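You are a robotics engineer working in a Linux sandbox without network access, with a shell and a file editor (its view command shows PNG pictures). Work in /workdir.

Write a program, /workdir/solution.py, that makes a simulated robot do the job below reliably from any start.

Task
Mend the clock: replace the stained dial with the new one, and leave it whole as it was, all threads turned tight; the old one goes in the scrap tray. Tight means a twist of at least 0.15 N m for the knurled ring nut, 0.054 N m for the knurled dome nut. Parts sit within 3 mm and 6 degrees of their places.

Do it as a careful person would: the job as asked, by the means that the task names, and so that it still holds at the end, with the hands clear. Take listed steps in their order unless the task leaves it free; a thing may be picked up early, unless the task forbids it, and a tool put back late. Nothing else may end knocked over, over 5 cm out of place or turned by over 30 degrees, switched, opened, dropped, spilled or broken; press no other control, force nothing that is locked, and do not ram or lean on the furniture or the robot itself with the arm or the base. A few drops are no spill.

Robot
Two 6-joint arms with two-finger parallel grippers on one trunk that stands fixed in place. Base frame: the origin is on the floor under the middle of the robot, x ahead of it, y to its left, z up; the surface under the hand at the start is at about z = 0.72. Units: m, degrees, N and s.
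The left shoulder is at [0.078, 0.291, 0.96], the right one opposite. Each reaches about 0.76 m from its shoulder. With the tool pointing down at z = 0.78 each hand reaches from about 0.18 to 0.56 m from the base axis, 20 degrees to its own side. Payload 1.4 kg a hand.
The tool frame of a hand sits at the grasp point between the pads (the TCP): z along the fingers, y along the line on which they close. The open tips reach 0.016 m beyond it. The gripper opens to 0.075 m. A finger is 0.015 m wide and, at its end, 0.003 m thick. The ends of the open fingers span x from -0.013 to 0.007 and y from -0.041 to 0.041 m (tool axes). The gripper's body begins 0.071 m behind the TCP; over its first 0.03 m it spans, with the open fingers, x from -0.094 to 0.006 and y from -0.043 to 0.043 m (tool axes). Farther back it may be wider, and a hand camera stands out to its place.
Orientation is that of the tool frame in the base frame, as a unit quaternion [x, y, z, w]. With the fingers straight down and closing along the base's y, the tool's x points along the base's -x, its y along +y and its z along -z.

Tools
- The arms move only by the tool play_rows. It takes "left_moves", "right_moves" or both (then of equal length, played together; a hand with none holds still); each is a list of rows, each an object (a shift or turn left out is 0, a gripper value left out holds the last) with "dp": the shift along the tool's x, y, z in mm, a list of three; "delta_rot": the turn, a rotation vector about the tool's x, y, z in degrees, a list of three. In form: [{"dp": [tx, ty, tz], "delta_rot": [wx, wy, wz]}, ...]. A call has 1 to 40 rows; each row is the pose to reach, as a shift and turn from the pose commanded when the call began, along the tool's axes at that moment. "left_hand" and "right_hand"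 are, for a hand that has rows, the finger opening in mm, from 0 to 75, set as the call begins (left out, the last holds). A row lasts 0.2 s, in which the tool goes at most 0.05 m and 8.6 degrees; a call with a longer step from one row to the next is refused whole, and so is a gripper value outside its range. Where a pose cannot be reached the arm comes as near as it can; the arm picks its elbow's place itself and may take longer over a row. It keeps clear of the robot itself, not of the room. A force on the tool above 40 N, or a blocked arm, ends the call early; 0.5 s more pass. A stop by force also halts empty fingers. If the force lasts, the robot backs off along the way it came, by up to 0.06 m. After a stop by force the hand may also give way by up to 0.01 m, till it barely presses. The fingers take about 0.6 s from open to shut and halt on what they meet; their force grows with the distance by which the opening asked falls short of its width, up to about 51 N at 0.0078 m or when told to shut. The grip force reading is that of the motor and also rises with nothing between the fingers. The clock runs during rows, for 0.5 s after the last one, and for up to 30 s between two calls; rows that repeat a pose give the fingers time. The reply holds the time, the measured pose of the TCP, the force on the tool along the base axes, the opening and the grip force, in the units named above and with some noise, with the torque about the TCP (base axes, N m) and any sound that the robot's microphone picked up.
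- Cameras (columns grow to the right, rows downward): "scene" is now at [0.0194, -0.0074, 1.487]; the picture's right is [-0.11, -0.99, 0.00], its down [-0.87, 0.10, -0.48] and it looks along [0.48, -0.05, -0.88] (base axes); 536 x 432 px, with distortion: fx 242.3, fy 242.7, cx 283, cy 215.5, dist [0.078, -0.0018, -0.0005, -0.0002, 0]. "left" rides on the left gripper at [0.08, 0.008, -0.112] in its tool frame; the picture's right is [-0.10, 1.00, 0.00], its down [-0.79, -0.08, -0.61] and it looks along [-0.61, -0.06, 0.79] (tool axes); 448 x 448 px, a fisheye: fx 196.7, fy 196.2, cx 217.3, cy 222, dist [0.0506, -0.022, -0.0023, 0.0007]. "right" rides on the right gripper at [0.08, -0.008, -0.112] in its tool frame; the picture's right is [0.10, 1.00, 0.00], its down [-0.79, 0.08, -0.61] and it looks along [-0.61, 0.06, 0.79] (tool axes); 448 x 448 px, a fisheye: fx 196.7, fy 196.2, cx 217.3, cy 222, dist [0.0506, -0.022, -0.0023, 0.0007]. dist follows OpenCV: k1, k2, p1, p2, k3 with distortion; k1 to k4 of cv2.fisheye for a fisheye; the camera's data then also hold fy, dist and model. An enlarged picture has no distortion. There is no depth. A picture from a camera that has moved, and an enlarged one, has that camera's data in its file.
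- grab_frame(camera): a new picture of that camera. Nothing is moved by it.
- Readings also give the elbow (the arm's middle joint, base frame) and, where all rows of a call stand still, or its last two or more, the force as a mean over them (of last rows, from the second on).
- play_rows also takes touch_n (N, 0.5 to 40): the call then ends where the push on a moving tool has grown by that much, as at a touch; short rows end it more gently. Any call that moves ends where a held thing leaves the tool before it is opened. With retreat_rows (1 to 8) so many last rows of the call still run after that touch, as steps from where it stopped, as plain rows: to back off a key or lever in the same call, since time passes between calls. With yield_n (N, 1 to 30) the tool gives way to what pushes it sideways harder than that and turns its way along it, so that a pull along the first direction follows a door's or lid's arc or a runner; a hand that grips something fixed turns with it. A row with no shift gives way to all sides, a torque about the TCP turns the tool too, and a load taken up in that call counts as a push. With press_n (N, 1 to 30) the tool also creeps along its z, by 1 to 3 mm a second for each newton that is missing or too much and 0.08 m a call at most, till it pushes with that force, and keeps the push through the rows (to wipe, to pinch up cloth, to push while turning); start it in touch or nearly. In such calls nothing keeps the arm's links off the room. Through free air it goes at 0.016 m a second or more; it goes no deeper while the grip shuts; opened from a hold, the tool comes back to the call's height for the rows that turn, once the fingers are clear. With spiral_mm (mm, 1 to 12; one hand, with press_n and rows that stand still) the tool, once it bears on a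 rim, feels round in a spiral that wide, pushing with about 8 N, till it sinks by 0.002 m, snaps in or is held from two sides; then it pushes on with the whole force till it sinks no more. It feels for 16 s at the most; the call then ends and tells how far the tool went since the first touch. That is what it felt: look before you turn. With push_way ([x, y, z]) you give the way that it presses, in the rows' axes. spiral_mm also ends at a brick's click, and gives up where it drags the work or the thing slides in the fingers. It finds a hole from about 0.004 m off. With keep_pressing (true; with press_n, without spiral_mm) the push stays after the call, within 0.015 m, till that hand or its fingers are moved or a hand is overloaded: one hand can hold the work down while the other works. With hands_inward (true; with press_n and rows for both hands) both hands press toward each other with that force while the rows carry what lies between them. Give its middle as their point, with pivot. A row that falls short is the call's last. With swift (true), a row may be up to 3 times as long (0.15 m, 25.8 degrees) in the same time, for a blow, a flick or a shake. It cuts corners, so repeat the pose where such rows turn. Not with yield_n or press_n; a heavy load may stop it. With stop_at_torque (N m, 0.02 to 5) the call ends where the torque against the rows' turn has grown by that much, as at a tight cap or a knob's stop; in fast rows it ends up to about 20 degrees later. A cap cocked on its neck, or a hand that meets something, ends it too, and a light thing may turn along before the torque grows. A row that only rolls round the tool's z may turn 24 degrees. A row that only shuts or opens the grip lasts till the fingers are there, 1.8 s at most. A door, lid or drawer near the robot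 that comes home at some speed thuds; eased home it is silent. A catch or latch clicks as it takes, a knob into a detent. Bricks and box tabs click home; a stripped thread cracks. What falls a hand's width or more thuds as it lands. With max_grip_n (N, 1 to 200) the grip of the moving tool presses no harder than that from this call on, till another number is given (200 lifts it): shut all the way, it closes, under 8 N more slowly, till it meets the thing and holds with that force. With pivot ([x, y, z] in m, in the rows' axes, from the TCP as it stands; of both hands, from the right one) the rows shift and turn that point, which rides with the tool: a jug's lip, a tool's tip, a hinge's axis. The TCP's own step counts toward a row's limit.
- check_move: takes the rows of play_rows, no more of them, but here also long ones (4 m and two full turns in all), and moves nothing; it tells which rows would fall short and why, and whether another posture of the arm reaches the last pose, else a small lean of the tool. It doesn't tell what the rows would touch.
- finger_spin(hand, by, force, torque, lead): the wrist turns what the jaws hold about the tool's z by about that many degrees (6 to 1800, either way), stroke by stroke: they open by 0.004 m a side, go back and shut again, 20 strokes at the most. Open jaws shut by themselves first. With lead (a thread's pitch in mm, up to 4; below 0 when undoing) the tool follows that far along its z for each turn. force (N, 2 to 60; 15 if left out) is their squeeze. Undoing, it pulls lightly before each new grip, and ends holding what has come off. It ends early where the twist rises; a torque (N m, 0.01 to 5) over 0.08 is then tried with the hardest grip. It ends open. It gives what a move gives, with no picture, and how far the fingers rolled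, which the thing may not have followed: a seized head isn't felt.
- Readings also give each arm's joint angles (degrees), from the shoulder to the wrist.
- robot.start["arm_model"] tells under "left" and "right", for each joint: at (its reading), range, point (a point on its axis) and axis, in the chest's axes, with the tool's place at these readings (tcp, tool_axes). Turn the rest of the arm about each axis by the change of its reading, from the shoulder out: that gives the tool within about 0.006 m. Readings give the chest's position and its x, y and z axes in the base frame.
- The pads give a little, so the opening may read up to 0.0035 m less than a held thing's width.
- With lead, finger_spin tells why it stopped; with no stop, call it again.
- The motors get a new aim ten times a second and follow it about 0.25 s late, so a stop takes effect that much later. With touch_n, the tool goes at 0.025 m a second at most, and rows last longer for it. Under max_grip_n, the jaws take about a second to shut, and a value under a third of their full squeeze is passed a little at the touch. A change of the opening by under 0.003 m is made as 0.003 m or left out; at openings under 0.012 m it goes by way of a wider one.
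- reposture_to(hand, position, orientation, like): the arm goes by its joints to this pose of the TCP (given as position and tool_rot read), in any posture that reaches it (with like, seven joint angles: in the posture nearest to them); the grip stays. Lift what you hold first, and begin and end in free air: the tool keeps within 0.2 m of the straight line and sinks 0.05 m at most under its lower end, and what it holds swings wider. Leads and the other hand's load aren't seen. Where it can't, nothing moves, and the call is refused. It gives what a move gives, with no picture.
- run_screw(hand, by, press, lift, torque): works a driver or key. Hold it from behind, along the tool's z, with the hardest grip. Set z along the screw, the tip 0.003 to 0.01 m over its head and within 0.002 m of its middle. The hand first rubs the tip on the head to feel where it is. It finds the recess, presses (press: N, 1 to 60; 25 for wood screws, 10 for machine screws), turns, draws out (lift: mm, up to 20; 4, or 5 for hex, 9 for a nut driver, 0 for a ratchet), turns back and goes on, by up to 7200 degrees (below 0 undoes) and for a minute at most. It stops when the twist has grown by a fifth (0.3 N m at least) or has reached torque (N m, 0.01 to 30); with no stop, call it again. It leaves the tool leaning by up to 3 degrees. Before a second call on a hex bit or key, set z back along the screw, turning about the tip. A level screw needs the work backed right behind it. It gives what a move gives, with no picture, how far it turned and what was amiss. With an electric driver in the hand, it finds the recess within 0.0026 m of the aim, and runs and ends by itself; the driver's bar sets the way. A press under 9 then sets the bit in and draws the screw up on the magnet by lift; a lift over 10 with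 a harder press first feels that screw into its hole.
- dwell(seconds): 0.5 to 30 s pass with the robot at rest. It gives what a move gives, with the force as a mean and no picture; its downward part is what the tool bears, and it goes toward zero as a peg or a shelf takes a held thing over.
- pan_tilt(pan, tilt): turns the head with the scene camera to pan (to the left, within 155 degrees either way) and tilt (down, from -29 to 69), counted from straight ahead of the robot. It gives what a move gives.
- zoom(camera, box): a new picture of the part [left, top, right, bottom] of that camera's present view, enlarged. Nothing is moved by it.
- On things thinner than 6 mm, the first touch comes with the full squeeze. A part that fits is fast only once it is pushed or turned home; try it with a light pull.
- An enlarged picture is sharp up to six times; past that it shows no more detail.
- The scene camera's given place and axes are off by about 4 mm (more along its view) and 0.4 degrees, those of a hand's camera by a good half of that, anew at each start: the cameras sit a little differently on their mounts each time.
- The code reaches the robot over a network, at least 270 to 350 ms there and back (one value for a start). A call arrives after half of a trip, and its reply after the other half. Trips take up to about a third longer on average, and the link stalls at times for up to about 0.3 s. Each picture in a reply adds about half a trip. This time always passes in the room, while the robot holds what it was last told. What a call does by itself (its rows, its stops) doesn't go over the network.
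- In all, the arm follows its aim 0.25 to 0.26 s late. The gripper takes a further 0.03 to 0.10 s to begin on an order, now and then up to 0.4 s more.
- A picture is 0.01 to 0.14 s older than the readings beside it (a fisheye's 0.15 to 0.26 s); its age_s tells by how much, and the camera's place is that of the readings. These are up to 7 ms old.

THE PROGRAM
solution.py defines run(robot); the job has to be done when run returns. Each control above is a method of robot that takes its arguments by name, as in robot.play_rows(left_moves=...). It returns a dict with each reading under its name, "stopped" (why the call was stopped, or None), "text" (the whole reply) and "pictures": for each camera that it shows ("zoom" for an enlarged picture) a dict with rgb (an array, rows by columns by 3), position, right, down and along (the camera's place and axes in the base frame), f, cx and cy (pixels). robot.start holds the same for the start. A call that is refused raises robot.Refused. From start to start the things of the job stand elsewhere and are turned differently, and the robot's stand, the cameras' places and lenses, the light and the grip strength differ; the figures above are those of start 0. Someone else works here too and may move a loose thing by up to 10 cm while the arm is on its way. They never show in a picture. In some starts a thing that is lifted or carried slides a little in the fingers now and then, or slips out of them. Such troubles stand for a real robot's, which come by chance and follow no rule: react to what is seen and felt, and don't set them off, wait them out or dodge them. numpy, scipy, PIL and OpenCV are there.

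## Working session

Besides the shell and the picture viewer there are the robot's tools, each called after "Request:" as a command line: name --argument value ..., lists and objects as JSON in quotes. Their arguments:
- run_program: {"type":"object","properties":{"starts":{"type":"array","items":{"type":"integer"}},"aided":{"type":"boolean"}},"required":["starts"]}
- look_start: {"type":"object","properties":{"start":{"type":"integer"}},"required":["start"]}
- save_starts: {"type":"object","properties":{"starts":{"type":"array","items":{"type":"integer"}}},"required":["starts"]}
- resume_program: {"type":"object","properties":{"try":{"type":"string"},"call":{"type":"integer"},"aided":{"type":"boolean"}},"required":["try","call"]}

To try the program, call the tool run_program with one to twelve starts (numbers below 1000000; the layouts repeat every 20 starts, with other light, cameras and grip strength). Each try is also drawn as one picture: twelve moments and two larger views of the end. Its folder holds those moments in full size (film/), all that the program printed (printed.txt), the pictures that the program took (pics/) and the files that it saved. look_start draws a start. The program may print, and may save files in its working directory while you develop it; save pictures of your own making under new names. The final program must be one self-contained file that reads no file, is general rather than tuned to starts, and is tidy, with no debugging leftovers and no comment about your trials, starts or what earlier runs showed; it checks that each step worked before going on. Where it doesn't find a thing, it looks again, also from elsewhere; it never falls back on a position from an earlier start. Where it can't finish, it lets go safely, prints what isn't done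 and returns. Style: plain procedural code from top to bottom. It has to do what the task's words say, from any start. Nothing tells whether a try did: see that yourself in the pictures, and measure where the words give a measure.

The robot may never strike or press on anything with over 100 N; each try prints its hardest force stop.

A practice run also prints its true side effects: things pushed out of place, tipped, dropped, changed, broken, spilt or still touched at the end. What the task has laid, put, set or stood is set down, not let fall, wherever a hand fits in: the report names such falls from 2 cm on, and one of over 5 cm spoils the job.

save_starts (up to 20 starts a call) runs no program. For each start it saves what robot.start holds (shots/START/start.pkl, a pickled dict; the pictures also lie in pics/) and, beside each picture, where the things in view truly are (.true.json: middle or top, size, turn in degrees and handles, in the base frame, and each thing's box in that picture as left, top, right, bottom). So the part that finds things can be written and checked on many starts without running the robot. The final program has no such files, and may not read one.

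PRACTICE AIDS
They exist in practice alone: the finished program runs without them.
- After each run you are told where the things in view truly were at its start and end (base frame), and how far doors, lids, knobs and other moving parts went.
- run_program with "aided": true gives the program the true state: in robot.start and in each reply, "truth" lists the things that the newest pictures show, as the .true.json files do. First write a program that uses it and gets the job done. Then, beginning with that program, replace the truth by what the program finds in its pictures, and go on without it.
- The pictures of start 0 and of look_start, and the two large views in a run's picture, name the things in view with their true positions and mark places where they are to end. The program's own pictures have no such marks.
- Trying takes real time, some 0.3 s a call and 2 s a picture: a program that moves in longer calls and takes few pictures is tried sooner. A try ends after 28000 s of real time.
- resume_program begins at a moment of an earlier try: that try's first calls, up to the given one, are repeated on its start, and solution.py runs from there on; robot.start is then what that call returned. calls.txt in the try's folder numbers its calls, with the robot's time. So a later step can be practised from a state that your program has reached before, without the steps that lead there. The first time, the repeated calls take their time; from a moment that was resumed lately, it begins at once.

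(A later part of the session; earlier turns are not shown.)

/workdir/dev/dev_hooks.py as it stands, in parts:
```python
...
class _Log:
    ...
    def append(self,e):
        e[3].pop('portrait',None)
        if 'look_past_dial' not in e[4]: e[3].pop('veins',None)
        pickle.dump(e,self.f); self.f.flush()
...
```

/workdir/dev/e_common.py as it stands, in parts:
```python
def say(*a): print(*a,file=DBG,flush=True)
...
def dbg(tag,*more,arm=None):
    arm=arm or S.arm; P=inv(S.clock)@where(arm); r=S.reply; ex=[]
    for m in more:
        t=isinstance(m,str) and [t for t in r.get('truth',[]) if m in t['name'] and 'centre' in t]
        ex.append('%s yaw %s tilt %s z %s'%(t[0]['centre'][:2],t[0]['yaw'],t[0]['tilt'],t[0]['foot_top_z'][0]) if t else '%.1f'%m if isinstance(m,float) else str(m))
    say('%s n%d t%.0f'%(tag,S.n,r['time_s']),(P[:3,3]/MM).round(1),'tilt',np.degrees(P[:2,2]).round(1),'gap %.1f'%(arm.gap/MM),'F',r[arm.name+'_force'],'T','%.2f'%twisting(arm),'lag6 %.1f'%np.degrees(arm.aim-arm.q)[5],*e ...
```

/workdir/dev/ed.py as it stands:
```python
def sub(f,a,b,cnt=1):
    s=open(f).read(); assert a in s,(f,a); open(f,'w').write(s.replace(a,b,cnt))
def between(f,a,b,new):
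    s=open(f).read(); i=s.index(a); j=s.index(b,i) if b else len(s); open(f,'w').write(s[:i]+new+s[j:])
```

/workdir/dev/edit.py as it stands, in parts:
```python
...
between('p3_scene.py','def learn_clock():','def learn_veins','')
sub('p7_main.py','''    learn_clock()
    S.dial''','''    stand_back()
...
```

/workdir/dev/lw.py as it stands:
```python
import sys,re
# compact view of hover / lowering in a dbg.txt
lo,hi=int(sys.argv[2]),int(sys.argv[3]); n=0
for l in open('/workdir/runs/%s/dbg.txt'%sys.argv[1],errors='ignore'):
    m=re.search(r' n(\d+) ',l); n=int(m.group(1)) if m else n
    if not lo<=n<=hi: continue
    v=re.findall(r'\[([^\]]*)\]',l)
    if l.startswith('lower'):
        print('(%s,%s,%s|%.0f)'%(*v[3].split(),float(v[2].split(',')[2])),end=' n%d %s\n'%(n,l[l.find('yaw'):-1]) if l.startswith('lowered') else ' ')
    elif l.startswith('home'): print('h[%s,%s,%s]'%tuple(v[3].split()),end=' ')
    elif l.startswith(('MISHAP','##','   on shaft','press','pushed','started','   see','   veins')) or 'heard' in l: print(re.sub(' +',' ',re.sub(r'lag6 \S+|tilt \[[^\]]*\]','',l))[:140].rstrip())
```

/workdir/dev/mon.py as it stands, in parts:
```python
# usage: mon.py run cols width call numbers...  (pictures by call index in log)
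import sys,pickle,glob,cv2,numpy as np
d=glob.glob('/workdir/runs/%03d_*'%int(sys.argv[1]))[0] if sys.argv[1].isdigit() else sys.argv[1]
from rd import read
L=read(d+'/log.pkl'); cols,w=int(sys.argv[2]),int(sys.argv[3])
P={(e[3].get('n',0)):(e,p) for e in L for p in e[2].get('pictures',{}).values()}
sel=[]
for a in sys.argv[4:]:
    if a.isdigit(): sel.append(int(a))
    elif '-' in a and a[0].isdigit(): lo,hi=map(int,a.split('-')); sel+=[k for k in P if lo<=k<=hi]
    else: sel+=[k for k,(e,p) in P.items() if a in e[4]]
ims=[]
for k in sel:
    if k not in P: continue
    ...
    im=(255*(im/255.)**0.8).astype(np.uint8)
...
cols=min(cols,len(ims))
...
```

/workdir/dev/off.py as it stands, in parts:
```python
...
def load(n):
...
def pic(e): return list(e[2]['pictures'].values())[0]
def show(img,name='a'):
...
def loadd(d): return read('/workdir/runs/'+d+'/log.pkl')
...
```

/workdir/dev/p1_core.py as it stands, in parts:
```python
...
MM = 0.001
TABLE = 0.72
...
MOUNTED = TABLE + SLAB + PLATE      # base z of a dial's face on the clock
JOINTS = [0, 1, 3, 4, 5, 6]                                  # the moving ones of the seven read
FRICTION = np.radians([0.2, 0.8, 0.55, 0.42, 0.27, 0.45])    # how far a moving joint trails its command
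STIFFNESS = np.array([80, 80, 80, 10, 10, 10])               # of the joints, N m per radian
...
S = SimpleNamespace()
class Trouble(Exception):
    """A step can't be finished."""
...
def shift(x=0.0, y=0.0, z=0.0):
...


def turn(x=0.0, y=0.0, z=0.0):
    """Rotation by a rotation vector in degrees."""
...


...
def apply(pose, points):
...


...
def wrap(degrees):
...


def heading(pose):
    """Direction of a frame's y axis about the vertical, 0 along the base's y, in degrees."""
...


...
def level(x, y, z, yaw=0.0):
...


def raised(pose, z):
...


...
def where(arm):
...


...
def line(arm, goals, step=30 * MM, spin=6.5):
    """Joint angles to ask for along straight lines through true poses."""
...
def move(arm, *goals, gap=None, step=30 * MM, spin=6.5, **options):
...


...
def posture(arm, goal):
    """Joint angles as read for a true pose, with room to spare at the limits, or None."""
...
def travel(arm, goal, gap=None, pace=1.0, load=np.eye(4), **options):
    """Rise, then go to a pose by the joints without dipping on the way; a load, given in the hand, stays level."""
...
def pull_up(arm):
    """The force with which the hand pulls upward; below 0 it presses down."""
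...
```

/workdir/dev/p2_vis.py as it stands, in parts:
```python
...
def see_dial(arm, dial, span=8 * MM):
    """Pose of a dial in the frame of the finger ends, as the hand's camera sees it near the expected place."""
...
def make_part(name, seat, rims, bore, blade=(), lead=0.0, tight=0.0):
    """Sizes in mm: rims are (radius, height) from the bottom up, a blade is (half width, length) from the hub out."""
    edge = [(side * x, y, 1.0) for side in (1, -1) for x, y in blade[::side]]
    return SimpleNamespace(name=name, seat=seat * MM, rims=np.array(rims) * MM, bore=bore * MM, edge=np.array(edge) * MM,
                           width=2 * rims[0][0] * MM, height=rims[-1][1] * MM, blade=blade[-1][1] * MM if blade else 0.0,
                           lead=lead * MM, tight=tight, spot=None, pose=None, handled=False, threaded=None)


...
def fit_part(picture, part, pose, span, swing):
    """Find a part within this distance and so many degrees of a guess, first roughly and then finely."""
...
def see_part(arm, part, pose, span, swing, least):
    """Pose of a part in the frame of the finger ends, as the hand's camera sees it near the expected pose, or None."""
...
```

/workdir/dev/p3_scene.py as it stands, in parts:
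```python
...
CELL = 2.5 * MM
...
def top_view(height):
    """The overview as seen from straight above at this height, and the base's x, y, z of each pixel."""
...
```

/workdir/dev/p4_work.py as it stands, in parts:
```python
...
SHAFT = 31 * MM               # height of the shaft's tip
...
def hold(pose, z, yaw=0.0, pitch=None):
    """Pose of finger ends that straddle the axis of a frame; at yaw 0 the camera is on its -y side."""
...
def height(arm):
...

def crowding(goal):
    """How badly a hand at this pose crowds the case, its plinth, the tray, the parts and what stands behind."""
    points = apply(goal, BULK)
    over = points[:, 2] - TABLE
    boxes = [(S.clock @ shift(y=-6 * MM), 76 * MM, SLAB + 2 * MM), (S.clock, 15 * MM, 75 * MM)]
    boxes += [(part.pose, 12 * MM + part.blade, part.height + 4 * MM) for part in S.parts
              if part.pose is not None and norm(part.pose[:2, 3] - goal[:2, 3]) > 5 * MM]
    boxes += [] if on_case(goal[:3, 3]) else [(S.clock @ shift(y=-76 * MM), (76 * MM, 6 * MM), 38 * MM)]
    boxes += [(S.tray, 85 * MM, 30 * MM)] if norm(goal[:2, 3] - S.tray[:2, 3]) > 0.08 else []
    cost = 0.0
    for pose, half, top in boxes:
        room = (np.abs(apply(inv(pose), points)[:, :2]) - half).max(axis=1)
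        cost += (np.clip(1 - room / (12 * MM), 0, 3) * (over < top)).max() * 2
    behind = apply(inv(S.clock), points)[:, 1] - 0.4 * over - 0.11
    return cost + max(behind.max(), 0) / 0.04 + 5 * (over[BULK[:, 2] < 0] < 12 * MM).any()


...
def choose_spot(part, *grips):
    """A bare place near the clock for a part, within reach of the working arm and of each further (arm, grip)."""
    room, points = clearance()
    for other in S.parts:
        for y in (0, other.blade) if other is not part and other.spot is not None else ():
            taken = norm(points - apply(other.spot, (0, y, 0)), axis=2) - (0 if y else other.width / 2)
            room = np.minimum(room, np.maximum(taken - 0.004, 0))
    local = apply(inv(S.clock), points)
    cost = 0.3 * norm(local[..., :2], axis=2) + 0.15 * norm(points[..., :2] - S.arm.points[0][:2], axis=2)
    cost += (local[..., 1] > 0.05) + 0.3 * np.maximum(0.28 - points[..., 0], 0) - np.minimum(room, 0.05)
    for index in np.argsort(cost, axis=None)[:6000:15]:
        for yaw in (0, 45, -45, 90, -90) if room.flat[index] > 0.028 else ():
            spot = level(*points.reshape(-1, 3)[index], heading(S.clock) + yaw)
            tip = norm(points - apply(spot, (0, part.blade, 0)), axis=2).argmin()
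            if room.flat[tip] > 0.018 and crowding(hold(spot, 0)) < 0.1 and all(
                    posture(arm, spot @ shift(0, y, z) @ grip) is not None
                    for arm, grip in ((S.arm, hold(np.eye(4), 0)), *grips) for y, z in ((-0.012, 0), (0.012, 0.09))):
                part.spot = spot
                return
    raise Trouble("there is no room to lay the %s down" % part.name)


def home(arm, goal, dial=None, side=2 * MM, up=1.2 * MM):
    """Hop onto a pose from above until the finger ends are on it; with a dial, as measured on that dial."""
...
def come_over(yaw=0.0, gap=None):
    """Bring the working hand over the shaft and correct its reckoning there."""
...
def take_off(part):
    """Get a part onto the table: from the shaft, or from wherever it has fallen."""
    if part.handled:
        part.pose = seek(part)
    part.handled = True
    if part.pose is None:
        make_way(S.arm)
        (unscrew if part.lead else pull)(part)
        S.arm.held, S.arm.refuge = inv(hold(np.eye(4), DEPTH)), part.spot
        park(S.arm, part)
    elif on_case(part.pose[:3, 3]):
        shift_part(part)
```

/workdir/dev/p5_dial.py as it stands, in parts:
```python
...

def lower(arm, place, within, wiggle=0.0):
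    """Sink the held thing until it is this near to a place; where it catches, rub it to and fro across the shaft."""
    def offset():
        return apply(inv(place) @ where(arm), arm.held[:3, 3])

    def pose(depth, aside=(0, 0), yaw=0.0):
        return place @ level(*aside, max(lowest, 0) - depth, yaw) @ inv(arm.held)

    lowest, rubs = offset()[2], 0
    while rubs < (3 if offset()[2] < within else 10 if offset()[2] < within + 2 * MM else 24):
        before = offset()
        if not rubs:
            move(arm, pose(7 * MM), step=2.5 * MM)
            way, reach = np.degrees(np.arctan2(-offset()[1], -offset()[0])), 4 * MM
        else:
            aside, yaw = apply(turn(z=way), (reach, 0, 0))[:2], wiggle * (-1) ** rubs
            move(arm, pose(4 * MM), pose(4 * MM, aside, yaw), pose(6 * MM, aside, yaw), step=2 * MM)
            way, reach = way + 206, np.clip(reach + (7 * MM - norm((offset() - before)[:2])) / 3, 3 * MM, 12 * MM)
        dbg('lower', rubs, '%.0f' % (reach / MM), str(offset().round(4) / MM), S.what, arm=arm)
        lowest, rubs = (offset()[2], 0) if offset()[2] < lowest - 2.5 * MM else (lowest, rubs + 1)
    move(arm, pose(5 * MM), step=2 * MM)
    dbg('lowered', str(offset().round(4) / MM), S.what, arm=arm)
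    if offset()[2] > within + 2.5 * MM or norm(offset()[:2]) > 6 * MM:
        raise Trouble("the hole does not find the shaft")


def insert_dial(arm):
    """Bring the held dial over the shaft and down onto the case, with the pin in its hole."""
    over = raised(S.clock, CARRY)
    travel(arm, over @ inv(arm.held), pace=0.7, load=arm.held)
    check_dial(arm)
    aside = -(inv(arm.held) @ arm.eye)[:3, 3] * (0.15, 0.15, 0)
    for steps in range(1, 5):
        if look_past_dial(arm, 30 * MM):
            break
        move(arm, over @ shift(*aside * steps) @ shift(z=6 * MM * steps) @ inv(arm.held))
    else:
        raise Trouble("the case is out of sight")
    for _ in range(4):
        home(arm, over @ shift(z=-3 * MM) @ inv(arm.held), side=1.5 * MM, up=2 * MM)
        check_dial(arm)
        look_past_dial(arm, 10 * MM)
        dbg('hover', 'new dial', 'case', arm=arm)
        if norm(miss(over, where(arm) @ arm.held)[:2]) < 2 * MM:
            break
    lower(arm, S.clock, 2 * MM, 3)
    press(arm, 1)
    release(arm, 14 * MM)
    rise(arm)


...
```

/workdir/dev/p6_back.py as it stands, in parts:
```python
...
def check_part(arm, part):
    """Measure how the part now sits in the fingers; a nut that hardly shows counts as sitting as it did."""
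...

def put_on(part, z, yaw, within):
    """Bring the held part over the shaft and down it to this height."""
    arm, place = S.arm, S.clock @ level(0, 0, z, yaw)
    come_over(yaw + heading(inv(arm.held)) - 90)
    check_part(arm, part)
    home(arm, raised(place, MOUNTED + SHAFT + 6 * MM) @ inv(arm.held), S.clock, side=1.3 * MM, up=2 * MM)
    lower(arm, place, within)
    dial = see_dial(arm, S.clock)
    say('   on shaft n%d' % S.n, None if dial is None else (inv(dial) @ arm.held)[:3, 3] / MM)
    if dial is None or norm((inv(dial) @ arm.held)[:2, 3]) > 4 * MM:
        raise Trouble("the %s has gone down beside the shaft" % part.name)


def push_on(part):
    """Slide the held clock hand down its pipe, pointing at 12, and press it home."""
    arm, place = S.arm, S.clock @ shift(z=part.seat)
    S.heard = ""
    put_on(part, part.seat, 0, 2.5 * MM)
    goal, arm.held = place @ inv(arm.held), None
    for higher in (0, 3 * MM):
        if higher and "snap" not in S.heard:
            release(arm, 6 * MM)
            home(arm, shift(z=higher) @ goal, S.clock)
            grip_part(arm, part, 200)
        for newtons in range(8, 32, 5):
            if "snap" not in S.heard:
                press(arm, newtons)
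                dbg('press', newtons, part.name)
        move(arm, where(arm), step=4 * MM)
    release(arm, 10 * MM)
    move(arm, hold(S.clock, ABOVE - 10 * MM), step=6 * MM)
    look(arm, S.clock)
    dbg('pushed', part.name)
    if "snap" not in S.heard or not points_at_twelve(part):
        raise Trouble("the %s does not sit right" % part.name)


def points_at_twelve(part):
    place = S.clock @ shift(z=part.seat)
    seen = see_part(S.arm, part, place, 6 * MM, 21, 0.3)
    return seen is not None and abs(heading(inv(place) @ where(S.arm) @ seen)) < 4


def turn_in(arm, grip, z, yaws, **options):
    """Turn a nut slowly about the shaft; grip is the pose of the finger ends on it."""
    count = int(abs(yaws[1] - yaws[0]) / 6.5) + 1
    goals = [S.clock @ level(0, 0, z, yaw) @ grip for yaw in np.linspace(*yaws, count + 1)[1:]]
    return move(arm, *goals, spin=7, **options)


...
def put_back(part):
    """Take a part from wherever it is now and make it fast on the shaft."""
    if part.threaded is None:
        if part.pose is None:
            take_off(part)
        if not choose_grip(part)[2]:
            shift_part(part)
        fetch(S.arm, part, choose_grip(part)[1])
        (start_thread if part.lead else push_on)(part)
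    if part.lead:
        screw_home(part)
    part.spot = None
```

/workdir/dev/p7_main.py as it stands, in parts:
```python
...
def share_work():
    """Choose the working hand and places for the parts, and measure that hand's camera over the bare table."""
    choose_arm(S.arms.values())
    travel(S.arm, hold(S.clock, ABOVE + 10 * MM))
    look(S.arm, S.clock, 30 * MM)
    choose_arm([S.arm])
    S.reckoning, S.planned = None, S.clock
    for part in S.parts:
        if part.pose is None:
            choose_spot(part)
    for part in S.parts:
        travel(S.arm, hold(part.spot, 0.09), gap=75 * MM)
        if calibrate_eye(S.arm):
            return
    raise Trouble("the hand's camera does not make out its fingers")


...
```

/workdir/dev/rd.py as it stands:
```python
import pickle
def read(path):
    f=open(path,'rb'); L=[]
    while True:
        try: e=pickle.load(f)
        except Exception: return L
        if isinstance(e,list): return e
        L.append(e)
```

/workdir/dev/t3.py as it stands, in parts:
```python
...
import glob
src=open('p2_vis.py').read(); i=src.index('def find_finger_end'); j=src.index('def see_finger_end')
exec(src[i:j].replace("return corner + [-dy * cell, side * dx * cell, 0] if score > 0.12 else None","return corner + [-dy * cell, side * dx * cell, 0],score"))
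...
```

```bash
cd /workdir; python3 dev/lw.py 039_start103 516 916 | cut -c1-900; echo; python3 dev/lw.py 039_start115 518 620 | cut -c1-900; python3 dev/lw.py 039_start123 547 650 | cut -c1-900
```

```text
 see hour hand n516 0.53 [0.01 0.39] -0.0 like 0
## put the minute hand back
 see minute hand n519 0.63 [ 0.17 -1.31] 0.5 like 0
 see minute hand n522 0.63 [ 0.87 -2.18] -0.0 like 0
 see minute hand n526 0.57 [ 0.78 -0.32] -0.0 like 0
 see minute hand n532 0.66 [-0.05 0.65] -5.0 like 0
h[-1.8,0.7,-3.1] h[-0.6,0.8,2.6] h[-1.4,1.2,-0.1] h[0.5,0.7,3.3] h[2.2,-0.7,4.9] h[2.4,-0.9,5.9] h[-0.5,0.2,-2.7] (1.5,0.9,21.5|1) (-3.7,-2.5,18.6|1) (0.7,2.3,18.7|0) (-1.5,-3.4,15.3|-1) (-0.3,2.,15.1|0) (-0.7,-2.8,14.7|1) (-2.4,5.6,16.5|1) (3.4,0.6,15.|0) (-5.,0.7,14.6|-0) (3.6,6.2,15.2|3) (-3.,-0.1,14.2|-0) (-0.7,6.3,15.4|0) (-0.4,-1.,12.1|-0) (0.1,5.1,14.2|0) (-0.2,-1.5,10.4|-0) (-2.7,6.5,14.2|1) (1.5,2.2,14.2|2) (-2.5,3.,14.|2) (4.1,4.3,14.4|2) (-2.7,-0.3,9.9|0) (1.7,6.1,14.6|1) (-0.1,-2.4,8.6|1) (-1.5,1.4,8.1|-0) (1.1,-1.6,7.9|-0) (-3.7,0.6,8.8|0) (2.1,0.9,9.5|-1) (-3.4,-1.,8.1|-1) (0.2,2.5,8.2|2) (0.7,-1.9,8.4|-0) (-2.7,4.3,9.7|1) (2.5,-1.4,8.|1) (-3.4,1.5,7.9|-0) (1.7,1.8,8.4|1) (-2.8,-0.,8.|1) (0.2,4.2,9.4|0) (0.3,-2.4,7.9|4) (-2.7,5.4,9.8|1) (2.2,-2.1,8.2|-0) (-3.,1.5,7.9|1) (2.2,2.,10.9|1) (-3.,-0.4,8.|-1) (0.3,4.3,9.|1) (1.,-2.1,8.|3) (-3.2,5.6,10.5|0) (3.,-1.,8.1|3) (-3.5,0.6
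MISHAP 593 the hole does not find the shaft
 see minute hand n621 0.61 [ 0.47 -0.95] 0.0 like 0
 see minute hand n624 0.64 [-0.46 -0.88] 0.0 like 0
 see minute hand n629 0.62 [-0.7 -0.45] 0.5 like 0
 see minute hand n636 0.40 [ 0.13 -0.01] -1.0 like 0
h[0.6,2.,-1.9] h[0.5,-0.2,5.5] h[-0.7,0.2,2.] (0.2,0.4,14.6|1) (0.,-0.2,11.8|1) (0.3,-0.6,9.|0) (0.4,-0.5,8.4|2) (-1.,0.1,8.5|1) (3.6,-2.6,8.5|1) (-2.3,-2.6,9.2|0) (2.7,-0.1,9.2|5) (-0.9,-4.1,7.8|2) (-1.7,2.5,9.4|2) (2.5,-4.7,8.|2) (-1.9,0.8,8.9|4) (3.6,-2.2,8.6|2) (-1.2,-2.8,7.6|0) (3.,0.3,9.3|5) (-0.9,-4.7,7.|1) (-1.1,3.4,9.6|6) (2.6,-6.9,2.4|-2) (-0.5,-1.6,1.4|1) (-0.5,-0.3,1.8|3) (2.3,-5.,1.3|2) (-0.6,-1.5,2.|0) n664 yaw -92.0 tilt 1 z 0.771
 on shaft n665 [-0.34 -0.49 19.75]
press n666 t1366 [-0. -1.7 16.7] gap 11.5 F [-1.4, 0.1, 7.4] T 0.01 8 [0.49, 0.06] yaw -92.0 tilt 0 z 0.77
 [667 play_rows] ['heard: snap']
press n667 t1368 [ 0.3 -2.5 13.8] gap 11.5 F [-5.1, 1.1, 12.7] T 0.02 13 [0.49, 0.06] yaw -92.0 tilt 0 z 0.769
pushed n672 t1376 [ 0.5 5.5 46.4] gap 21.7 F [3.7, -1.7, 0.1] T 0.01 [0.49, 0.06] yaw -92.0 tilt 0 z 0.77
 see minute hand n673 0.35 [-3.75 -4.39] -7.0 like 0
MISHAP 673 the minute hand does not sit right
h[-4.4,0.6,-5.9] h[0.9,-1.8,5.1] h[1.3,-1.8,2.] h[0.4,-1.2,3.1] h[4.6,0.7,4.9] h[-0.1,3.4,-5.4] h[-3.3,4.4,-9.] h[-2.6,0.4,-1.9] h[6.3,-2.7,1.] h[4.9,-3.3,0.4] h[5.7,-2.9,1.] h[2.5,-0.2,0.4] h[-1.1,-0.3,-2.2] h[1.2,-1.5,4.1] h[0.8,-1.7,2.8] h[-0.4,-1.1,1.4]  [762 play_rows] ['heard: pop']
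 see minute hand n775 0.66 [-3.39 -0.59] -1.5 like 0
 see minute hand n778 0.64 [-1.77 1.13] -0.0 like 0
 see minute hand n781 0.65 [ 0.9 -1.15] -0.0 like 0
 see minute hand n785 0.56 [ 0.35 -0.24] 0.0 like 0
 see minute hand n791 0.56 [-0.44 -0.49] 0.0 like 0
 see minute hand n796 0.55 [0.42 0.08] -0.0 like 0
 see minute hand n801 0.56 [ 0.5 -0.06] -0.0 like 0
 see minute hand n807 0.56 [-0.73 0.51] -0.0 like 0
 see minute hand n813 0.43 [-0.16 0.21] -2.5 like 0
h[-1.5,-1.2,-1.2] h[1.9,-2.9,3.6] h[0.2,0.2,0.3] (1.2,1.3,17.5|0) (-3.2,-4.1,15.3|-0) (2.1,3.5,13.8|0) (-1.5,-2.7,12.9|1) (1.4,6.3,12.4|1) (3.3,5.6,13.6|2) (-1.,-2.,7.6|-1) (0.3,-0.3,7.|0) (-3.1,1.,6.4|0) (1.7,-0.8,6.5|2) (-3.7,0.5,6.9|3) (1.2,0.,6.7|2) (-2.1,-1.1,6.8|3) (-2.3,1.8,7.7|2) (1.6,-2.1,6.9|2) (-3.9,1.2,6.5|-0) (2.1,-1.3,6.3|1) (-4.4,0.1,6.2|4) (1.4,0.4,8.|2) (-2.1,-1.7,6.4|2) (-2.8,3.,7.5|2) (2.,-2.,6.7|2) (-4.3,1.9,8.2|2) (2.2,-1.4,7.5|0) (-4.5,0.2,6.|2) (1.2,1.1,6.5|4) (-1.6,-1.7,6.2|2) (-2.8,3.,7.3|1) (1.4,-2.3,6.1|1) (-4.3,1.3,8.1|1) (2.1,-1.2,7.6|2) (-1.4,0.7,6.7|1) n851 yaw -91.0 tilt 1 z 0.778
MISHAP 851 the hole does not find the shaft
 see minute hand n879 0.62 [-0.75 -2.3 ] 1.0 like 0
 see minute hand n882 0.63 [ 0.16 -0.27] -0.0 like 0
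 see minute hand n886 0.55 [ 0.83 -0.18] 0.5 like 0
 see minute hand n892 0.66 [0.03 1.16] 1.0 like 0
h[-3.6,0.5,-5.3] h[-0.3,-1.2,-0.2] (-0.2,1.5,16.|1) (-0.2,0.3,11.3|0) (0.1,0.1,7.9|2) (0.3,0.,7.5|5) (-2.2,1.,8.2|2) (0.8,1.8,8.7|2) (-2.4,-2.5,2.8|0) (-1.4,-0.1,1.2|1) (1.1,-0.,1.5|2) (-2.2,-0.,1.2|3) (-0.1,-0.4,1.7|0) n907 yaw -91.0 tilt 1 z 0.77
 on shaft n908 [-0.12 0.07 18.83]
press n909 t1796 [-0. -1. 16.6] gap 11.9 F [0.0, -0.3, 7.4] T 0.02 8 [0.49, 0.06] yaw -91.0 tilt 1 z 0.77
 [910 play_rows] ['heard: snap']
press n910 t1798 [-0.5 -1.4 13.7] gap 11.9 F [2.0, -1.0, 13.4] T 0.03 13 [0.49, 0.06] yaw -91.0 tilt 1 z 0.769
pushed n915 t1806 [ 1.1 0.7 39.6] gap 21.7 F [-3.5, 2.6, -0.6] T 0.00 [0.49, 0.06] yaw -91.0 tilt 0 z 0.77
 see minute hand n916 0.47 [ 0.95 -0.82] 2.0 like 0
## put the dome nut back

 see minute hand n518 0.46 [-0.68 -1.08] -1.5 like 0
## put the dome nut back
 see dome nut n521 0.65 [0.76 0.84] -0.0 like 0
 see dome nut n524 0.63 [-1.26 -0.62] 0.0 like 0
 see dome nut n528 0.62 [-0.58 0.65] -0.0 like 0
 see dome nut n534 0.43 [-0.25 -0.24] -0.0 like 0
h[1.2,0.1,1.5] (0.2,-1.6,1.8|3) (0.2,-1.9,1.6|6) (0.8,0.3,1.7|2) (0.8,-4.,1.6|4) (1.5,-0.4,1.7|6) (2.,-1.9,1.7|5) (-1.3,-4.5,1.8|4) (4.9,2.7,2.|5) (1.6,-6.2,1.6|5) (3.3,3.7,2.2|4) (3.1,-4.2,1.7|4) (4.4,-1.6,2.3|3) n548 yaw -45.0 tilt 1 z 0.784
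 on shaft n549 [ 0.01 6.02 31.51]
MISHAP 549 the dome nut has gone down beside the shaft
 see dome nut n576 0.67 [ 1.27 -6.1 ] -0.0 like 0
 see dome nut n579 0.66 [-0.6 -0.24] -0.0 like 0
 see dome nut n583 0.66 [ 0. -0.05] -0.0 like 0
 see dome nut n589 0.44 [-0.37 -0.05] -0.0 like 0
h[0.1,0.4,1.] (-0.8,-0.1,0.5|3) (-0.8,-0.2,0.2|4) (-0.6,-0.1,0.3|4) (-2.,-2.8,0.2|6) (-0.9,-1.,0.4|2) n596 yaw 90.0 tilt 0 z 0.782
 on shaft n597 [ 0.87 -0.03 29.64]
started n598 t1343 [-1.5 -1.8 29.3] gap 12.7 F [4.1, 3.8, -1.4] T 0.05 [0.418, -0.04] yaw -124.0 tilt 0 z 0.782
h[-1.9,-1.6,-1.8] h[-0.7,-1.1,-1.2] h[0.,-1.3,-1.5] h[-0.8,-0.7,-1.7] h[0.2,1.,-0.5] h[-0.1,-0.6,-1.5] 
 see minute hand n547 0.48 [ 0.6 -1.61] -0.0 like 0
## put the dome nut back
 see dome nut n550 0.66 [ 2.92 -0.55] 0.0 like 0
 see dome nut n553 0.66 [-0.44 -2.59] 0.0 like 0
 see dome nut n557 0.65 [-0.05 -0.23] -0.0 like 0
 see dome nut n563 0.54 [ 0.34 -0.2 ] 0.0 like 0
h[-0.4,-1.3,-2.1] h[-0.6,-0.4,-2.3] h[-0.4,-0.3,0.8] (0.7,-1.2,2.|1) (0.9,-1.4,1.5|5) (1.3,1.2,1.8|3) (1.8,-2.3,1.5|3) (1.,-1.9,2.1|4) (4.9,0.8,1.5|4) (0.6,-5.9,2.3|5) (2.8,6.2,1.5|3) (1.3,-5.3,1.7|4) (1.6,-0.6,2.2|5) (3.2,-4.4,2.|5) (3.5,-2.9,3.|2) n581 yaw -55.0 tilt 1 z 0.784
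 on shaft n582 [ 4.47 2.4 31.31]
MISHAP 582 the dome nut has gone down beside the shaft
 see dome nut n609 0.66 [ 1.77 -0.41] 0.0 like 0
 see dome nut n612 0.63 [ 0.75 -0.31] 0.0 like 0
 see dome nut n616 0.65 [ 0.86 -0.87] 0.0 like 0
 see dome nut n622 0.52 [ 0.28 -0.02] -0.0 like 0
h[0.5,-2.,-0.4] h[0.4,-2.,1.4] h[0.3,-0.3,1.2] (-0.4,0.2,0.2|1) (-0.1,-0.,-0.1|5) (0.1,2.2,-0.5|2) (-0.3,-1.3,0.2|5) (-0.4,0.7,-0.1|1) n633 yaw -47.0 tilt 0 z 0.782
 on shaft n634 [-0.03 -0.17 29.76]
started n635 t1304 [-1.6 2.3 31.2] gap 13.0 F [1.0, -1.2, 2.0] T 0.05 [0.471, 0.06] yaw 97.0 tilt 0 z 0.782
h[0.7,2.4,-0.6] h[-0.3,2.3,-1.6] h[-0.6,0.8,-0.4] h[0.1,0.1,-1.4] 
```

```bash
cd /workdir; python3 dev/mon.py runs/039_start103 3 420 516 673 916; cat dev/off.py | head -40
```

```text
import glob,pickle,os
for f in sorted(glob.glob('/workdir/dev/p[0-9]_*.py')): exec(compile(open(f).read(),f,'exec'))
np.set_printoptions(precision=2, suppress=True, linewidth=200)
def load(n):
    d=glob.glob('/workdir/runs/%03d_*'%n)[0]
    return pickle.load(open(d+'/log.pkl','rb'))
def ent(L,n): return [e for e in L if e[3].get('n')==n][0]
def pic(e): return list(e[2]['pictures'].values())[0]
def show(img,name='a'):
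    if isinstance(img,list):
        h=max(i.shape[0] for i in img); img=np.hstack([np.pad(i if i.ndim==3 else np.dstack([i]*3),((0,h-i.shape[0]),(0,2),(0,0))) for i in img])
    img=np.clip(img,0,255).astype(np.uint8)
    cv2.imwrite(f'/workdir/pics/{name}.png',img[...,::-1] if img.ndim==3 else img)
def gridlines(im,step):
    im=im.copy(); im[::step]=im[::step]*0.5+[0,127,0]; im[:,::step]=im[:,::step]*0.5+[0,127,0]; return im
from rd import read
def loadd(d): return read('/workdir/runs/'+d+'/log.pkl')
say=print
def overlay(picture,part,pose,half=0.03):
    cell=0.0002; m=outline(part,inv(pose)[:3,3],0,cell); h=len(m)//2
    im=sample(picture,pose,grid(h*cell,cell)).astype(np.float32); im=255*(im/255)**0.7
    e=cv2.Canny((m*255).astype(np.uint8),50,100)>0; im[e]=[0,255,0]
    if part.blade: im=im[:h+70,h-90:h+90]
    return im
import json
def filepic(run,n):
    f=glob.glob('/workdir/runs/%s/pics/%03d_*.png'%(run,n) if isinstance(n,int) else '/workdir/runs/%s/pics/%s.png'%(run,n))[0]
    p=json.load(open(f[:-3]+'json')); p['rgb']=cv2.imread(f)[...,::-1].copy(); return p
```

View /workdir/pics/a.png

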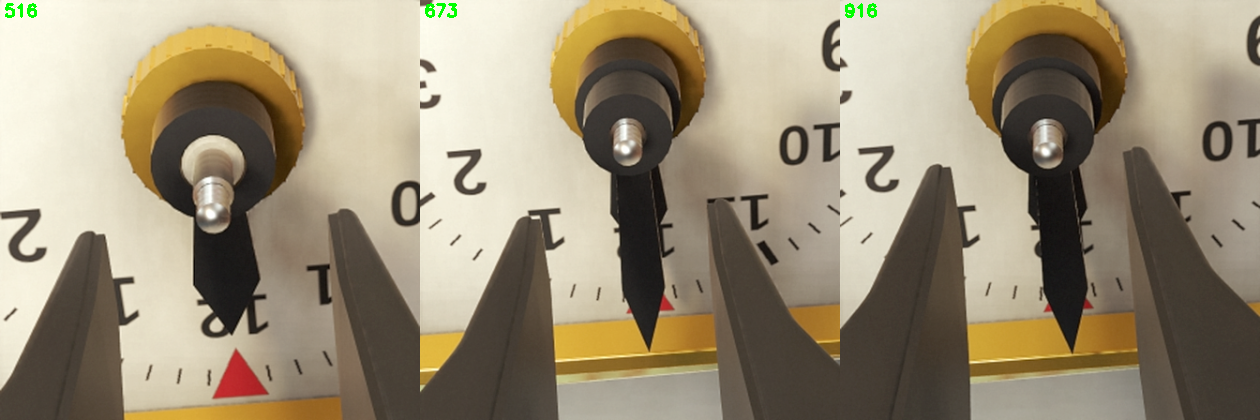

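```bash
cd /workdir/dev; cat rd.py; cat > t10.py <<'E'
from off import *
import sys
for d in sorted(glob.glob('/workdir/runs/03[79]_start*')):
    d=d.split('/')[-1]
    try: L=loadd(d)
    except Exception as e: continue
    out=[]
    for e in L:
        if 'points_at_twelve' in e[4] and e[0]=='zoom':
            vars(S).update(e[3]); arm=S.arm; part=[p for p in S.parts if p.name==S.what][0]
            place=S.clock@shift(z=part.seat); guess=inv(where(arm)@arm.eye)@place
            tr={t['name']:t for t in e[2].get('truth',[]) if 'yaw' in t}
            ty=[t['yaw'] for k,t in tr.items() if part.name in k]; dy=[t['yaw'] for k,t in tr.items() if 'new dial' in k]
            s='%s true %s:'%(part.name[:3], wrap(ty[0]-dy[0]) if ty and dy else '?')
            for span in (6*MM,2.4*MM):
                f,sc=fit_part(pic(e),part,guess,span,21); r=inv(guess)@f; tip=apply(r,(0,part.blade,0))
                s+=' [%.2f %.1f,%.1f yaw %.1f tip %.1f]'%(sc,*(r[:2,3]/MM),heading(r),np.degrees(np.arctan2(-tip[0],tip[1])))
            out.append(s)
    print(d[4:],' | '.join(out),flush=True)
E
python3 t10.py
```

```text
import pickle
def read(path):
    f=open(path,'rb'); L=[]
    while True:
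        try: e=pickle.load(f)
        except Exception: return L
        if isinstance(e,list): return e
        L.append(e)
start50 hou true 1.0: [0.53 -0.3,-0.3 yaw 1.0 tip 1.6] [0.53 -0.3,-0.3 yaw 1.0 tip 1.6] | min true 0.0: [0.51 0.8,-1.8 yaw 2.5 tip 1.6] [0.51 0.8,-1.8 yaw 2.5 tip 1.6]
start103 hou true -1.0: [0.53 0.0,0.4 yaw -0.0 tip -0.0] [0.53 0.0,0.4 yaw -0.0 tip -0.0] | min true -1.0: [0.35 -3.8,-4.4 yaw -7.0 tip -2.5] [0.47 1.0,-0.7 yaw 1.5 tip 0.2] | min true 0.0: [0.47 1.0,-0.8 yaw 2.0 tip 0.8] [0.47 1.0,-0.8 yaw 2.0 tip 0.8]
start104 hou true 2.0: [0.60 0.3,-0.2 yaw 2.5 tip 1.9] [0.60 0.3,-0.2 yaw 2.5 tip 1.9] | min true 1.0: [0.45 -0.9,-1.0 yaw -1.0 tip 0.1] [0.45 -0.9,-1.0 yaw -1.0 tip 0.1]
start106 hou true 2.0: [0.58 0.5,-1.0 yaw 1.5 tip 0.5] [0.58 0.5,-1.0 yaw 1.5 tip 0.5] | min true 1.0: [0.44 -0.8,-1.3 yaw -1.5 tip -0.5] [0.44 -0.8,-1.3 yaw -1.5 tip -0.5]
start111 hou true 0.0: [0.59 -0.5,-0.4 yaw -0.0 tip 0.9] [0.59 -0.5,-0.4 yaw -0.0 tip 0.9] | min true 2.0: [0.49 -1.2,-1.2 yaw 0.0 tip 1.6] [0.49 -1.2,-1.2 yaw 0.0 tip 1.6]
start112 hou true 1.0: [0.56 0.2,-0.2 yaw 1.0 tip 0.7] [0.56 0.2,-0.2 yaw 1.0 tip 0.7] | min true 0.0: [0.47 -0.8,-1.3 yaw -1.0 tip -0.0] [0.47 -0.8,-1.3 yaw -1.0 tip -0.0]
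start113 hou true -1.0: [0.61 0.2,-0.6 yaw -1.0 tip -1.4] [0.61 0.2,-0.6 yaw -1.0 tip -1.4] | min true 1.0: [0.41 -0.0,3.1 yaw 1.5 tip 1.4] [0.49 -0.5,-1.1 yaw -0.0 tip 0.6]
start114 hou true 1.0: [0.56 -0.4,-0.2 yaw 1.5 tip 2.3] [0.56 -0.4,-0.2 yaw 1.5 tip 2.3] | min true 1.0: [0.43 -1.2,3.6 yaw -1.0 tip 0.5] [0.44 -1.0,-1.2 yaw 0.5 tip 1.8]
start115 hou true 1.0: [0.57 0.4,-0.2 yaw 1.0 tip 0.3] [0.57 0.4,-0.2 yaw 1.0 tip 0.3] | min true 1.0: [0.46 -0.7,-1.1 yaw -1.5 tip -0.7] [0.46 -0.7,-1.1 yaw -1.5 tip -0.7]
start116 hou true 0.0: [0.60 -0.4,-0.4 yaw 1.0 tip 1.8] [0.60 -0.4,-0.4 yaw 1.0 tip 1.8] | min true 0.0: [0.49 -0.3,-4.6 yaw -1.0 tip -0.7] [0.39 0.2,0.6 yaw -0.5 tip -0.7]
start118 hou true 1.0: [0.60 0.3,-0.5 yaw 1.5 tip 1.0] [0.60 0.3,-0.5 yaw 1.5 tip 1.0] | min true 1.0: [0.46 -0.7,-1.6 yaw -0.5 tip 0.4] [0.46 -0.7,-1.6 yaw -0.5 tip 0.4]
start119 hou true 1.0: [0.59 -0.2,-0.6 yaw 1.5 tip 1.9] [0.59 -0.2,-0.6 yaw 1.5 tip 1.9] | min true 0.0: [0.48 -1.3,-1.4 yaw -1.0 tip 0.6] [0.48 -1.3,-1.4 yaw -1.0 tip 0.6]
start123 hou true -2.0: [0.57 -0.1,-0.5 yaw -1.5 tip -1.3] [0.57 -0.1,-0.5 yaw -1.5 tip -1.3] | min true -1.0: [0.48 0.6,-1.6 yaw -0.0 tip -0.8] [0.48 0.6,-1.6 yaw -0.0 tip -0.8]
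```

```bash
cd /workdir/dev; cat > t11.py <<'E'
from off import *
seen={}
for f in sorted(glob.glob('/workdir/runs/03[5-9]_start*/ck_1.pkl')):
    n=int(f.split('start')[1].split('/')[0]); seen[n%20]=f
for k in sorted(seen):
    vars(S).clear(); vars(S).update(pickle.load(open(seen[k],'rb')))
    try:
        el=[posture(S.arm,hold(S.clock,SHAFT,0,p)) for p in (S.pitch,0,4,8,12,14)]
    except Exception as e: print(k,e); continue
    print(k,S.arm.name,S.clock[:2,3],'pitch',S.pitch,S.span,[None if q is None else int(np.degrees(q[2]+S.arm.error[2])) for q in el])
E
python3 t11.py
```

```text
0 left [0.48 0.03] pitch 10 (-66, 90) [44, None, None, 36, 51, 57]
1 right [ 0.43 -0.04] pitch 0 (-72, 144) [60, 60, 67, 74, 80, 83]
2 right [ 0.41 -0.09] pitch 0 (-78, 138) [80, 80, 85, 91, 96, 99]
3 left [0.47 0.06] pitch 0 (-138, 78) [50, 50, 60, 68, 75, 78]
4 right [ 0.32 -0.09] pitch 0 (-72, 150) [107, 107, 111, 115, 119, 121]
5 right [ 0.33 -0.09] pitch 0 (-72, 150) [104, 104, 108, 112, 116, 118]
6 right [ 0.38 -0.14] pitch 0 (-84, 138) [100, 100, 105, 110, 114, 117]
7 right [ 0.42 -0.03] pitch 0 (-72, 144) [63, 63, 70, 77, 83, 85]
8 right [ 0.42 -0.04] pitch 0 (-72, 144) [63, 63, 70, 77, 82, 85]
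9 right [ 0.42 -0.04] pitch 0 (-72, 144) [62, 62, 69, 76, 82, 84]
10 left [0.48 0.04] pitch 6 (-96, 114) [43, None, 34, 49, 60, 65]
11 right [ 0.43 -0.04] pitch 0 (-72, 144) [67, 67, 74, 80, 86, 88]
12 right [ 0.43 -0.05] pitch 0 (-78, 144) [62, 62, 69, 76, 82, 85]
13 right [ 0.43 -0.04] pitch 0 (-78, 144) [70, 70, 76, 82, 87, 90]
14 right [ 0.47 -0.14] pitch 0 (-84, 132) [62, 62, 70, 77, 84, 87]
15 right [ 0.42 -0.05] pitch 0 (-72, 144) [65, 65, 72, 78, 84, 87]
16 right [ 0.37 -0.09] pitch 0 (-72, 144) [91, 91, 96, 101, 106, 108]
17 left [0.46 0.07] pitch 4 (-138, 78) [50, 36, 50, 59, 67, 71]
18 right [ 0.47 -0.03] pitch 2 (-78, 138) [47, 41, 53, 62, 69, 73]
19 right [ 0.31 -0.14] pitch 0 (-84, 144) [110, 110, 114, 119, 123, None]
```

```bash
cd /workdir/dev; mkdir -p old/v039; cp p[0-9]_*.py old/v039/; cat > e1.py <<'E'
from ed import *
sub('p1_core.py','np.radians([0.2, 0.8, 0.55, 0.42, 0.27, 0.45])    #','np.radians([0.2, 0.8, 0.48, 0.34, 0.22, 0.35])    #')
between('p6_back.py','def points_at_twelve','def turn_in','''def points_at_twelve(part):
    place = S.clock @ shift(z=part.seat)
    seen = see_part(S.arm, part, place, 2.4 * MM, 21, 0.3)
    if seen is None:
        return False
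    x, y, _ = apply(inv(place) @ where(S.arm) @ seen, (0, part.blade, 0))
    return abs(np.degrees(np.arctan2(x, y))) < 4


''')
between('p6_back.py','def put_on','def push_on','''def off_shaft(arm):
    """Where the held part is in the clock's frame, as the hand's camera sees it."""
    dial = see_dial(arm, S.clock)
    if dial is None:
        raise Trouble("the dial is out of sight")
    say('   on shaft n%d' % S.n, (inv(dial) @ arm.held)[:3, 3] / MM)
    return (inv(dial) @ arm.held)[:3, 3]


def put_on(part, z, yaw, within):
    """Bring the held part over the shaft and down it to this height."""
    arm, place = S.arm, S.clock @ level(0, 0, z, yaw)
    come_over(yaw + heading(inv(arm.held)) - 90)
    check_part(arm, part)
    goal = raised(place, MOUNTED + SHAFT) @ inv(arm.held)
    for _ in range(6):
        home(arm, shift(z=6 * MM) @ goal, S.clock, side=1.3 * MM, up=2 * MM)
        move(arm, shift(z=-8 * MM) @ goal, step=2.5 * MM)
        off = off_shaft(arm)
        if norm(off[:2]) < (4 * MM if off[2] < SHAFT - 0.8 * MM else 1 * MM):
            break
        goal = shift(*S.clock[:2, :2] @ off[:2] * -0.5) @ goal
    lower(arm, place, within, 4.5)
    if norm(off_shaft(arm)[:2]) > 4 * MM:
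        raise Trouble("the %s has gone down beside the shaft" % part.name)


''')
between('p5_dial.py','def lower(','def insert_dial','''def lower(arm, place, within, newtons, wiggle=0.0):
    """Sink the held thing until it is this near to a place; where it catches, rub it across the shaft with this push."""
    def offset():
        return apply(inv(place) @ where(arm), arm.held[:3, 3])

    def pose(depth, aside=(0, 0), yaw=0.0):
        return place @ level(*aside, max(lowest, 0) - depth - deeper, yaw) @ inv(arm.held)

    lowest, rubs, deeper = offset()[2], 0, 0.0
    while rubs < (3 if offset()[2] < within else 10 if offset()[2] < within + 2 * MM else 24):
        before = offset()
        if not rubs:
            move(arm, pose(7 * MM), step=2.5 * MM)
            way, reach = np.degrees(np.arctan2(-offset()[1], -offset()[0])), 4 * MM
        else:
            aside, yaw = apply(turn(z=way), (reach, 0, 0))[:2], wiggle * (-1) ** rubs
            move(arm, pose(4 * MM), pose(4 * MM, aside, yaw), pose(6 * MM, aside, yaw), step=2 * MM)
            way, reach = way + 206, np.clip(reach + (7 * MM - norm((offset() - before)[:2])) / 3, 3 * MM, 12 * MM)
        dbg('lower', rubs, '%.0f %.0f' % (reach / MM, deeper / MM), str(offset().round(4) / MM), S.what, arm=arm)
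        lacking = newtons + pull_up(arm)
        if offset()[2] < lowest - 2.5 * MM:
            lowest, rubs = offset()[2], 0
        else:
            rubs += rubs > 0 or lacking < 2.5 or deeper > 5 * MM
            deeper = np.clip(deeper + 0.7 * lacking * MM, 0, 9 * MM)
    move(arm, pose(5 * MM), step=2 * MM)
    dbg('lowered', str(offset().round(4) / MM), S.what, arm=arm)
    if offset()[2] > within + 2.5 * MM or norm(offset()[:2]) > 6 * MM:
        raise Trouble("the hole does not find the shaft")


''')
sub('p5_dial.py','lower(arm, S.clock, 2 * MM, 3)','lower(arm, S.clock, 2 * MM, 2.5, wiggle=3)')
E
python3 e1.py; cd ..; for s in 103 104 106 111 112 113 114 115 116 118 119 123; do python3 - <<E
import re
on=False;out=[]
for l in open('runs/039_start$s/dbg.txt'):
    if l.startswith('## '): on='fit the new' in l
    if on and l.startswith('lower '):
        v=re.findall(r'\[([^\]]*)\]',l); out.append('%.0f|%.0f'%(float(v[3].split()[2]),float(v[2].split(',')[2])))
print($s,' '.join(out))
E
done
```

```text
103 43|1 39|0 35|0 30|1 25|0 22|-0 19|1 16|1 12|0 12|2 12|2 12|0 12|2 7|1 6|1 6|1 3|1 2|1 3|2 1|3
104 34|-0 27|1 19|1 11|1 3|0 1|2 1|2 2|3
106 34|0 27|1 20|1 19|4 13|0 10|7 11|4 11|4 11|3 7|1 1|2 1|7 0|4 1|7
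111 35|1 30|0 25|-0 20|0 16|1 12|0 11|2 11|1 11|3 7|-0 4|-0 2|1 5|3 0|1 0|2 1|2 2|2
112 38|0 34|1 31|0 29|1 31|0 29|0 28|-0 21|-1 18|1 15|1 12|0 12|-0 12|1 12|2 12|2 12|0 12|1 12|1 12|1 12|2 12|1 12|4 12|1 12|2 12|1 10|0 12|2 12|1 12|1 12|1 8|-0 6|-0 1|1 1|4 2|-1 2|1 2|2 3|3 3|1 3|3 3|4 2|2
113 35|1 28|0 22|-0 15|1 10|3 10|2 10|3 10|4 10|3 11|2 10|3 7|0 1|0 0|2 0|7 0|4
114 40|0 36|1 32|0 28|-0 25|0 22|0 19|0 14|1 11|0 10|1 10|2 11|2 11|1 6|-0 3|0 1|1 1|1 2|1 1|0
115 34|1 28|1 20|0 14|0 13|4 13|3 13|2 12|3 9|0 5|-1 4|5 4|3 4|1 5|2 4|5 5|5 4|0 4|5 5|2 2|3 4|3 4|4 4|4 3|3 5|3 3|2 6|4 4|6 5|3 5|0 3|4
116 34|1 27|1 19|-0 11|1 10|3 5|1 0|1 -1|5 -0|3 -1|3
118 36|1 30|1 23|1 17|0 12|1 12|3 12|2 12|4 12|3 12|5 12|2 11|3 7|2 1|1 1|4 0|3 2|3
119 33|1 25|1 18|1 11|2 11|5 6|3 1|4 1|7 1|10 2|7
123 37|1 33|0 29|0 26|1 22|0 18|0 15|-0 11|-1 8|1 4|1 2|0 1|2 2|2 0|1
```

```bash
cd /workdir/dev; cat > e2.py <<'E'
from ed import *
sub('p4_work.py','def crowding(goal):','''def steady_pitch():
    """The least lean of the tool at which the elbow is well bent over the shaft; a stretched arm moves in jerks."""
    for pitch in range(S.pitch, 14, 2):
        q = posture(S.arm, hold(S.clock, SHAFT, 0, pitch))
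        if q is not None and q[2] + S.arm.error[2] > np.radians(64):
            return pitch
    return 14


def crowding(goal):''')
sub('p4_work.py','''    cost += (local[..., 1] > 0.05) + 0.3 * np.maximum(0.28 - points[..., 0], 0) - np.minimum(room, 0.05)
''','''    cost += (local[..., 1] > 0.05) + 0.4 * np.maximum(0.33 - points[..., 0], 0) - np.minimum(room, 0.05)
    usual = hold(np.eye(4), 0, 0, part.pitch)
''')
sub('p4_work.py','crowding(hold(spot, 0)) < 0.1','crowding(spot @ usual) < 0.1')
sub('p4_work.py','((S.arm, hold(np.eye(4), 0)), *grips)','((S.arm, usual), *grips)')
sub('p4_work.py','''    part.handled = True
''','''    part.handled, S.pitch = True, part.pitch
''')
sub('p6_back.py','''    if part.threaded is None:
        if part.pose is None:''','''    S.pitch = part.pitch
    if part.threaded is None:
        if part.pose is None:''')
sub('p7_main.py','''    for part in S.parts:
        if part.pose is None:
            choose_spot(part)''','''    for part in S.parts:
        part.pitch = steady_pitch() if part.blade else S.pitch
        if part.pose is None:
            choose_spot(part)''')
sub('p7_main.py','travel(S.arm, hold(part.spot, 0.09), gap=75 * MM)','travel(S.arm, hold(part.spot, 0.09, 0, part.pitch), gap=75 * MM)')
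sub('p2_vis.py','tight=tight, spot=None, pose=None, handled=False, threaded=None)','tight=tight, pitch=0, spot=None, pose=None, handled=False, threaded=None)')
E
python3 e2.py; cat > t12.py <<'E'
from off import *
seen={}
for f in sorted(glob.glob('/workdir/runs/03[5-9]_start*/ck_1.pkl')):
    n=int(f.split('start')[1].split('/')[0]); seen[n%20]=f
ims=[]
for k in sorted(seen):
    vars(S).clear(); vars(S).update(pickle.load(open(seen[k],'rb')))
    f=open(seen[k][:-8]+'log.pkl','rb')
    for i in range(S.n):
        e=pickle.load(f)
        if e[0]=='grab_frame': S.overview=pic(e)
    old=[p.spot[:2,3] for p in S.parts]
    for p in S.parts: p.spot=None
    for p in S.parts:
        p.pitch=steady_pitch() if p.blade else S.pitch
        choose_spot(p)
    print(k,S.arm.name,S.clock[:2,3],[p.pitch for p in S.parts][:2],'old x',np.array(old)[:,0],'new',*[(inv(S.clock)@p.spot)[:2,3] for p in S.parts],'x',np.array([p.spot[0,3] for p in S.parts]),[int(round(wrap(heading(p.spot)-heading(S.clock)))) for p in S.parts],flush=True)
    v,pts=top_view(TABLE); v=np.ascontiguousarray(v)
    for p in S.parts:
        a,b=[np.unravel_index(norm(pts-apply(p.spot,(0,y,0)),axis=2).argmin(),v.shape[:2])[::-1] for y in (0,p.blade)]
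        cv2.circle(v,tuple(map(int,a)),int(p.width/2/CELL),(255,0,255),-1); cv2.line(v,tuple(map(int,a)),tuple(map(int,b)),(255,0,255),1)
    ims.append(v[50:250,70:370])
show(np.vstack([np.hstack(ims[i:i+5]) for i in range(0,20,5)]))
E
python3 t12.py
```

```text
Traceback (most recent call last):
  File "/workdir/dev/t12.py", line 8, in <module>
    f=open(seen[k][:-8]+'log.pkl','rb')
FileNotFoundError: [Errno 2] No such file or directory: '/workdir/runs/037_start40/log.pkl'
```

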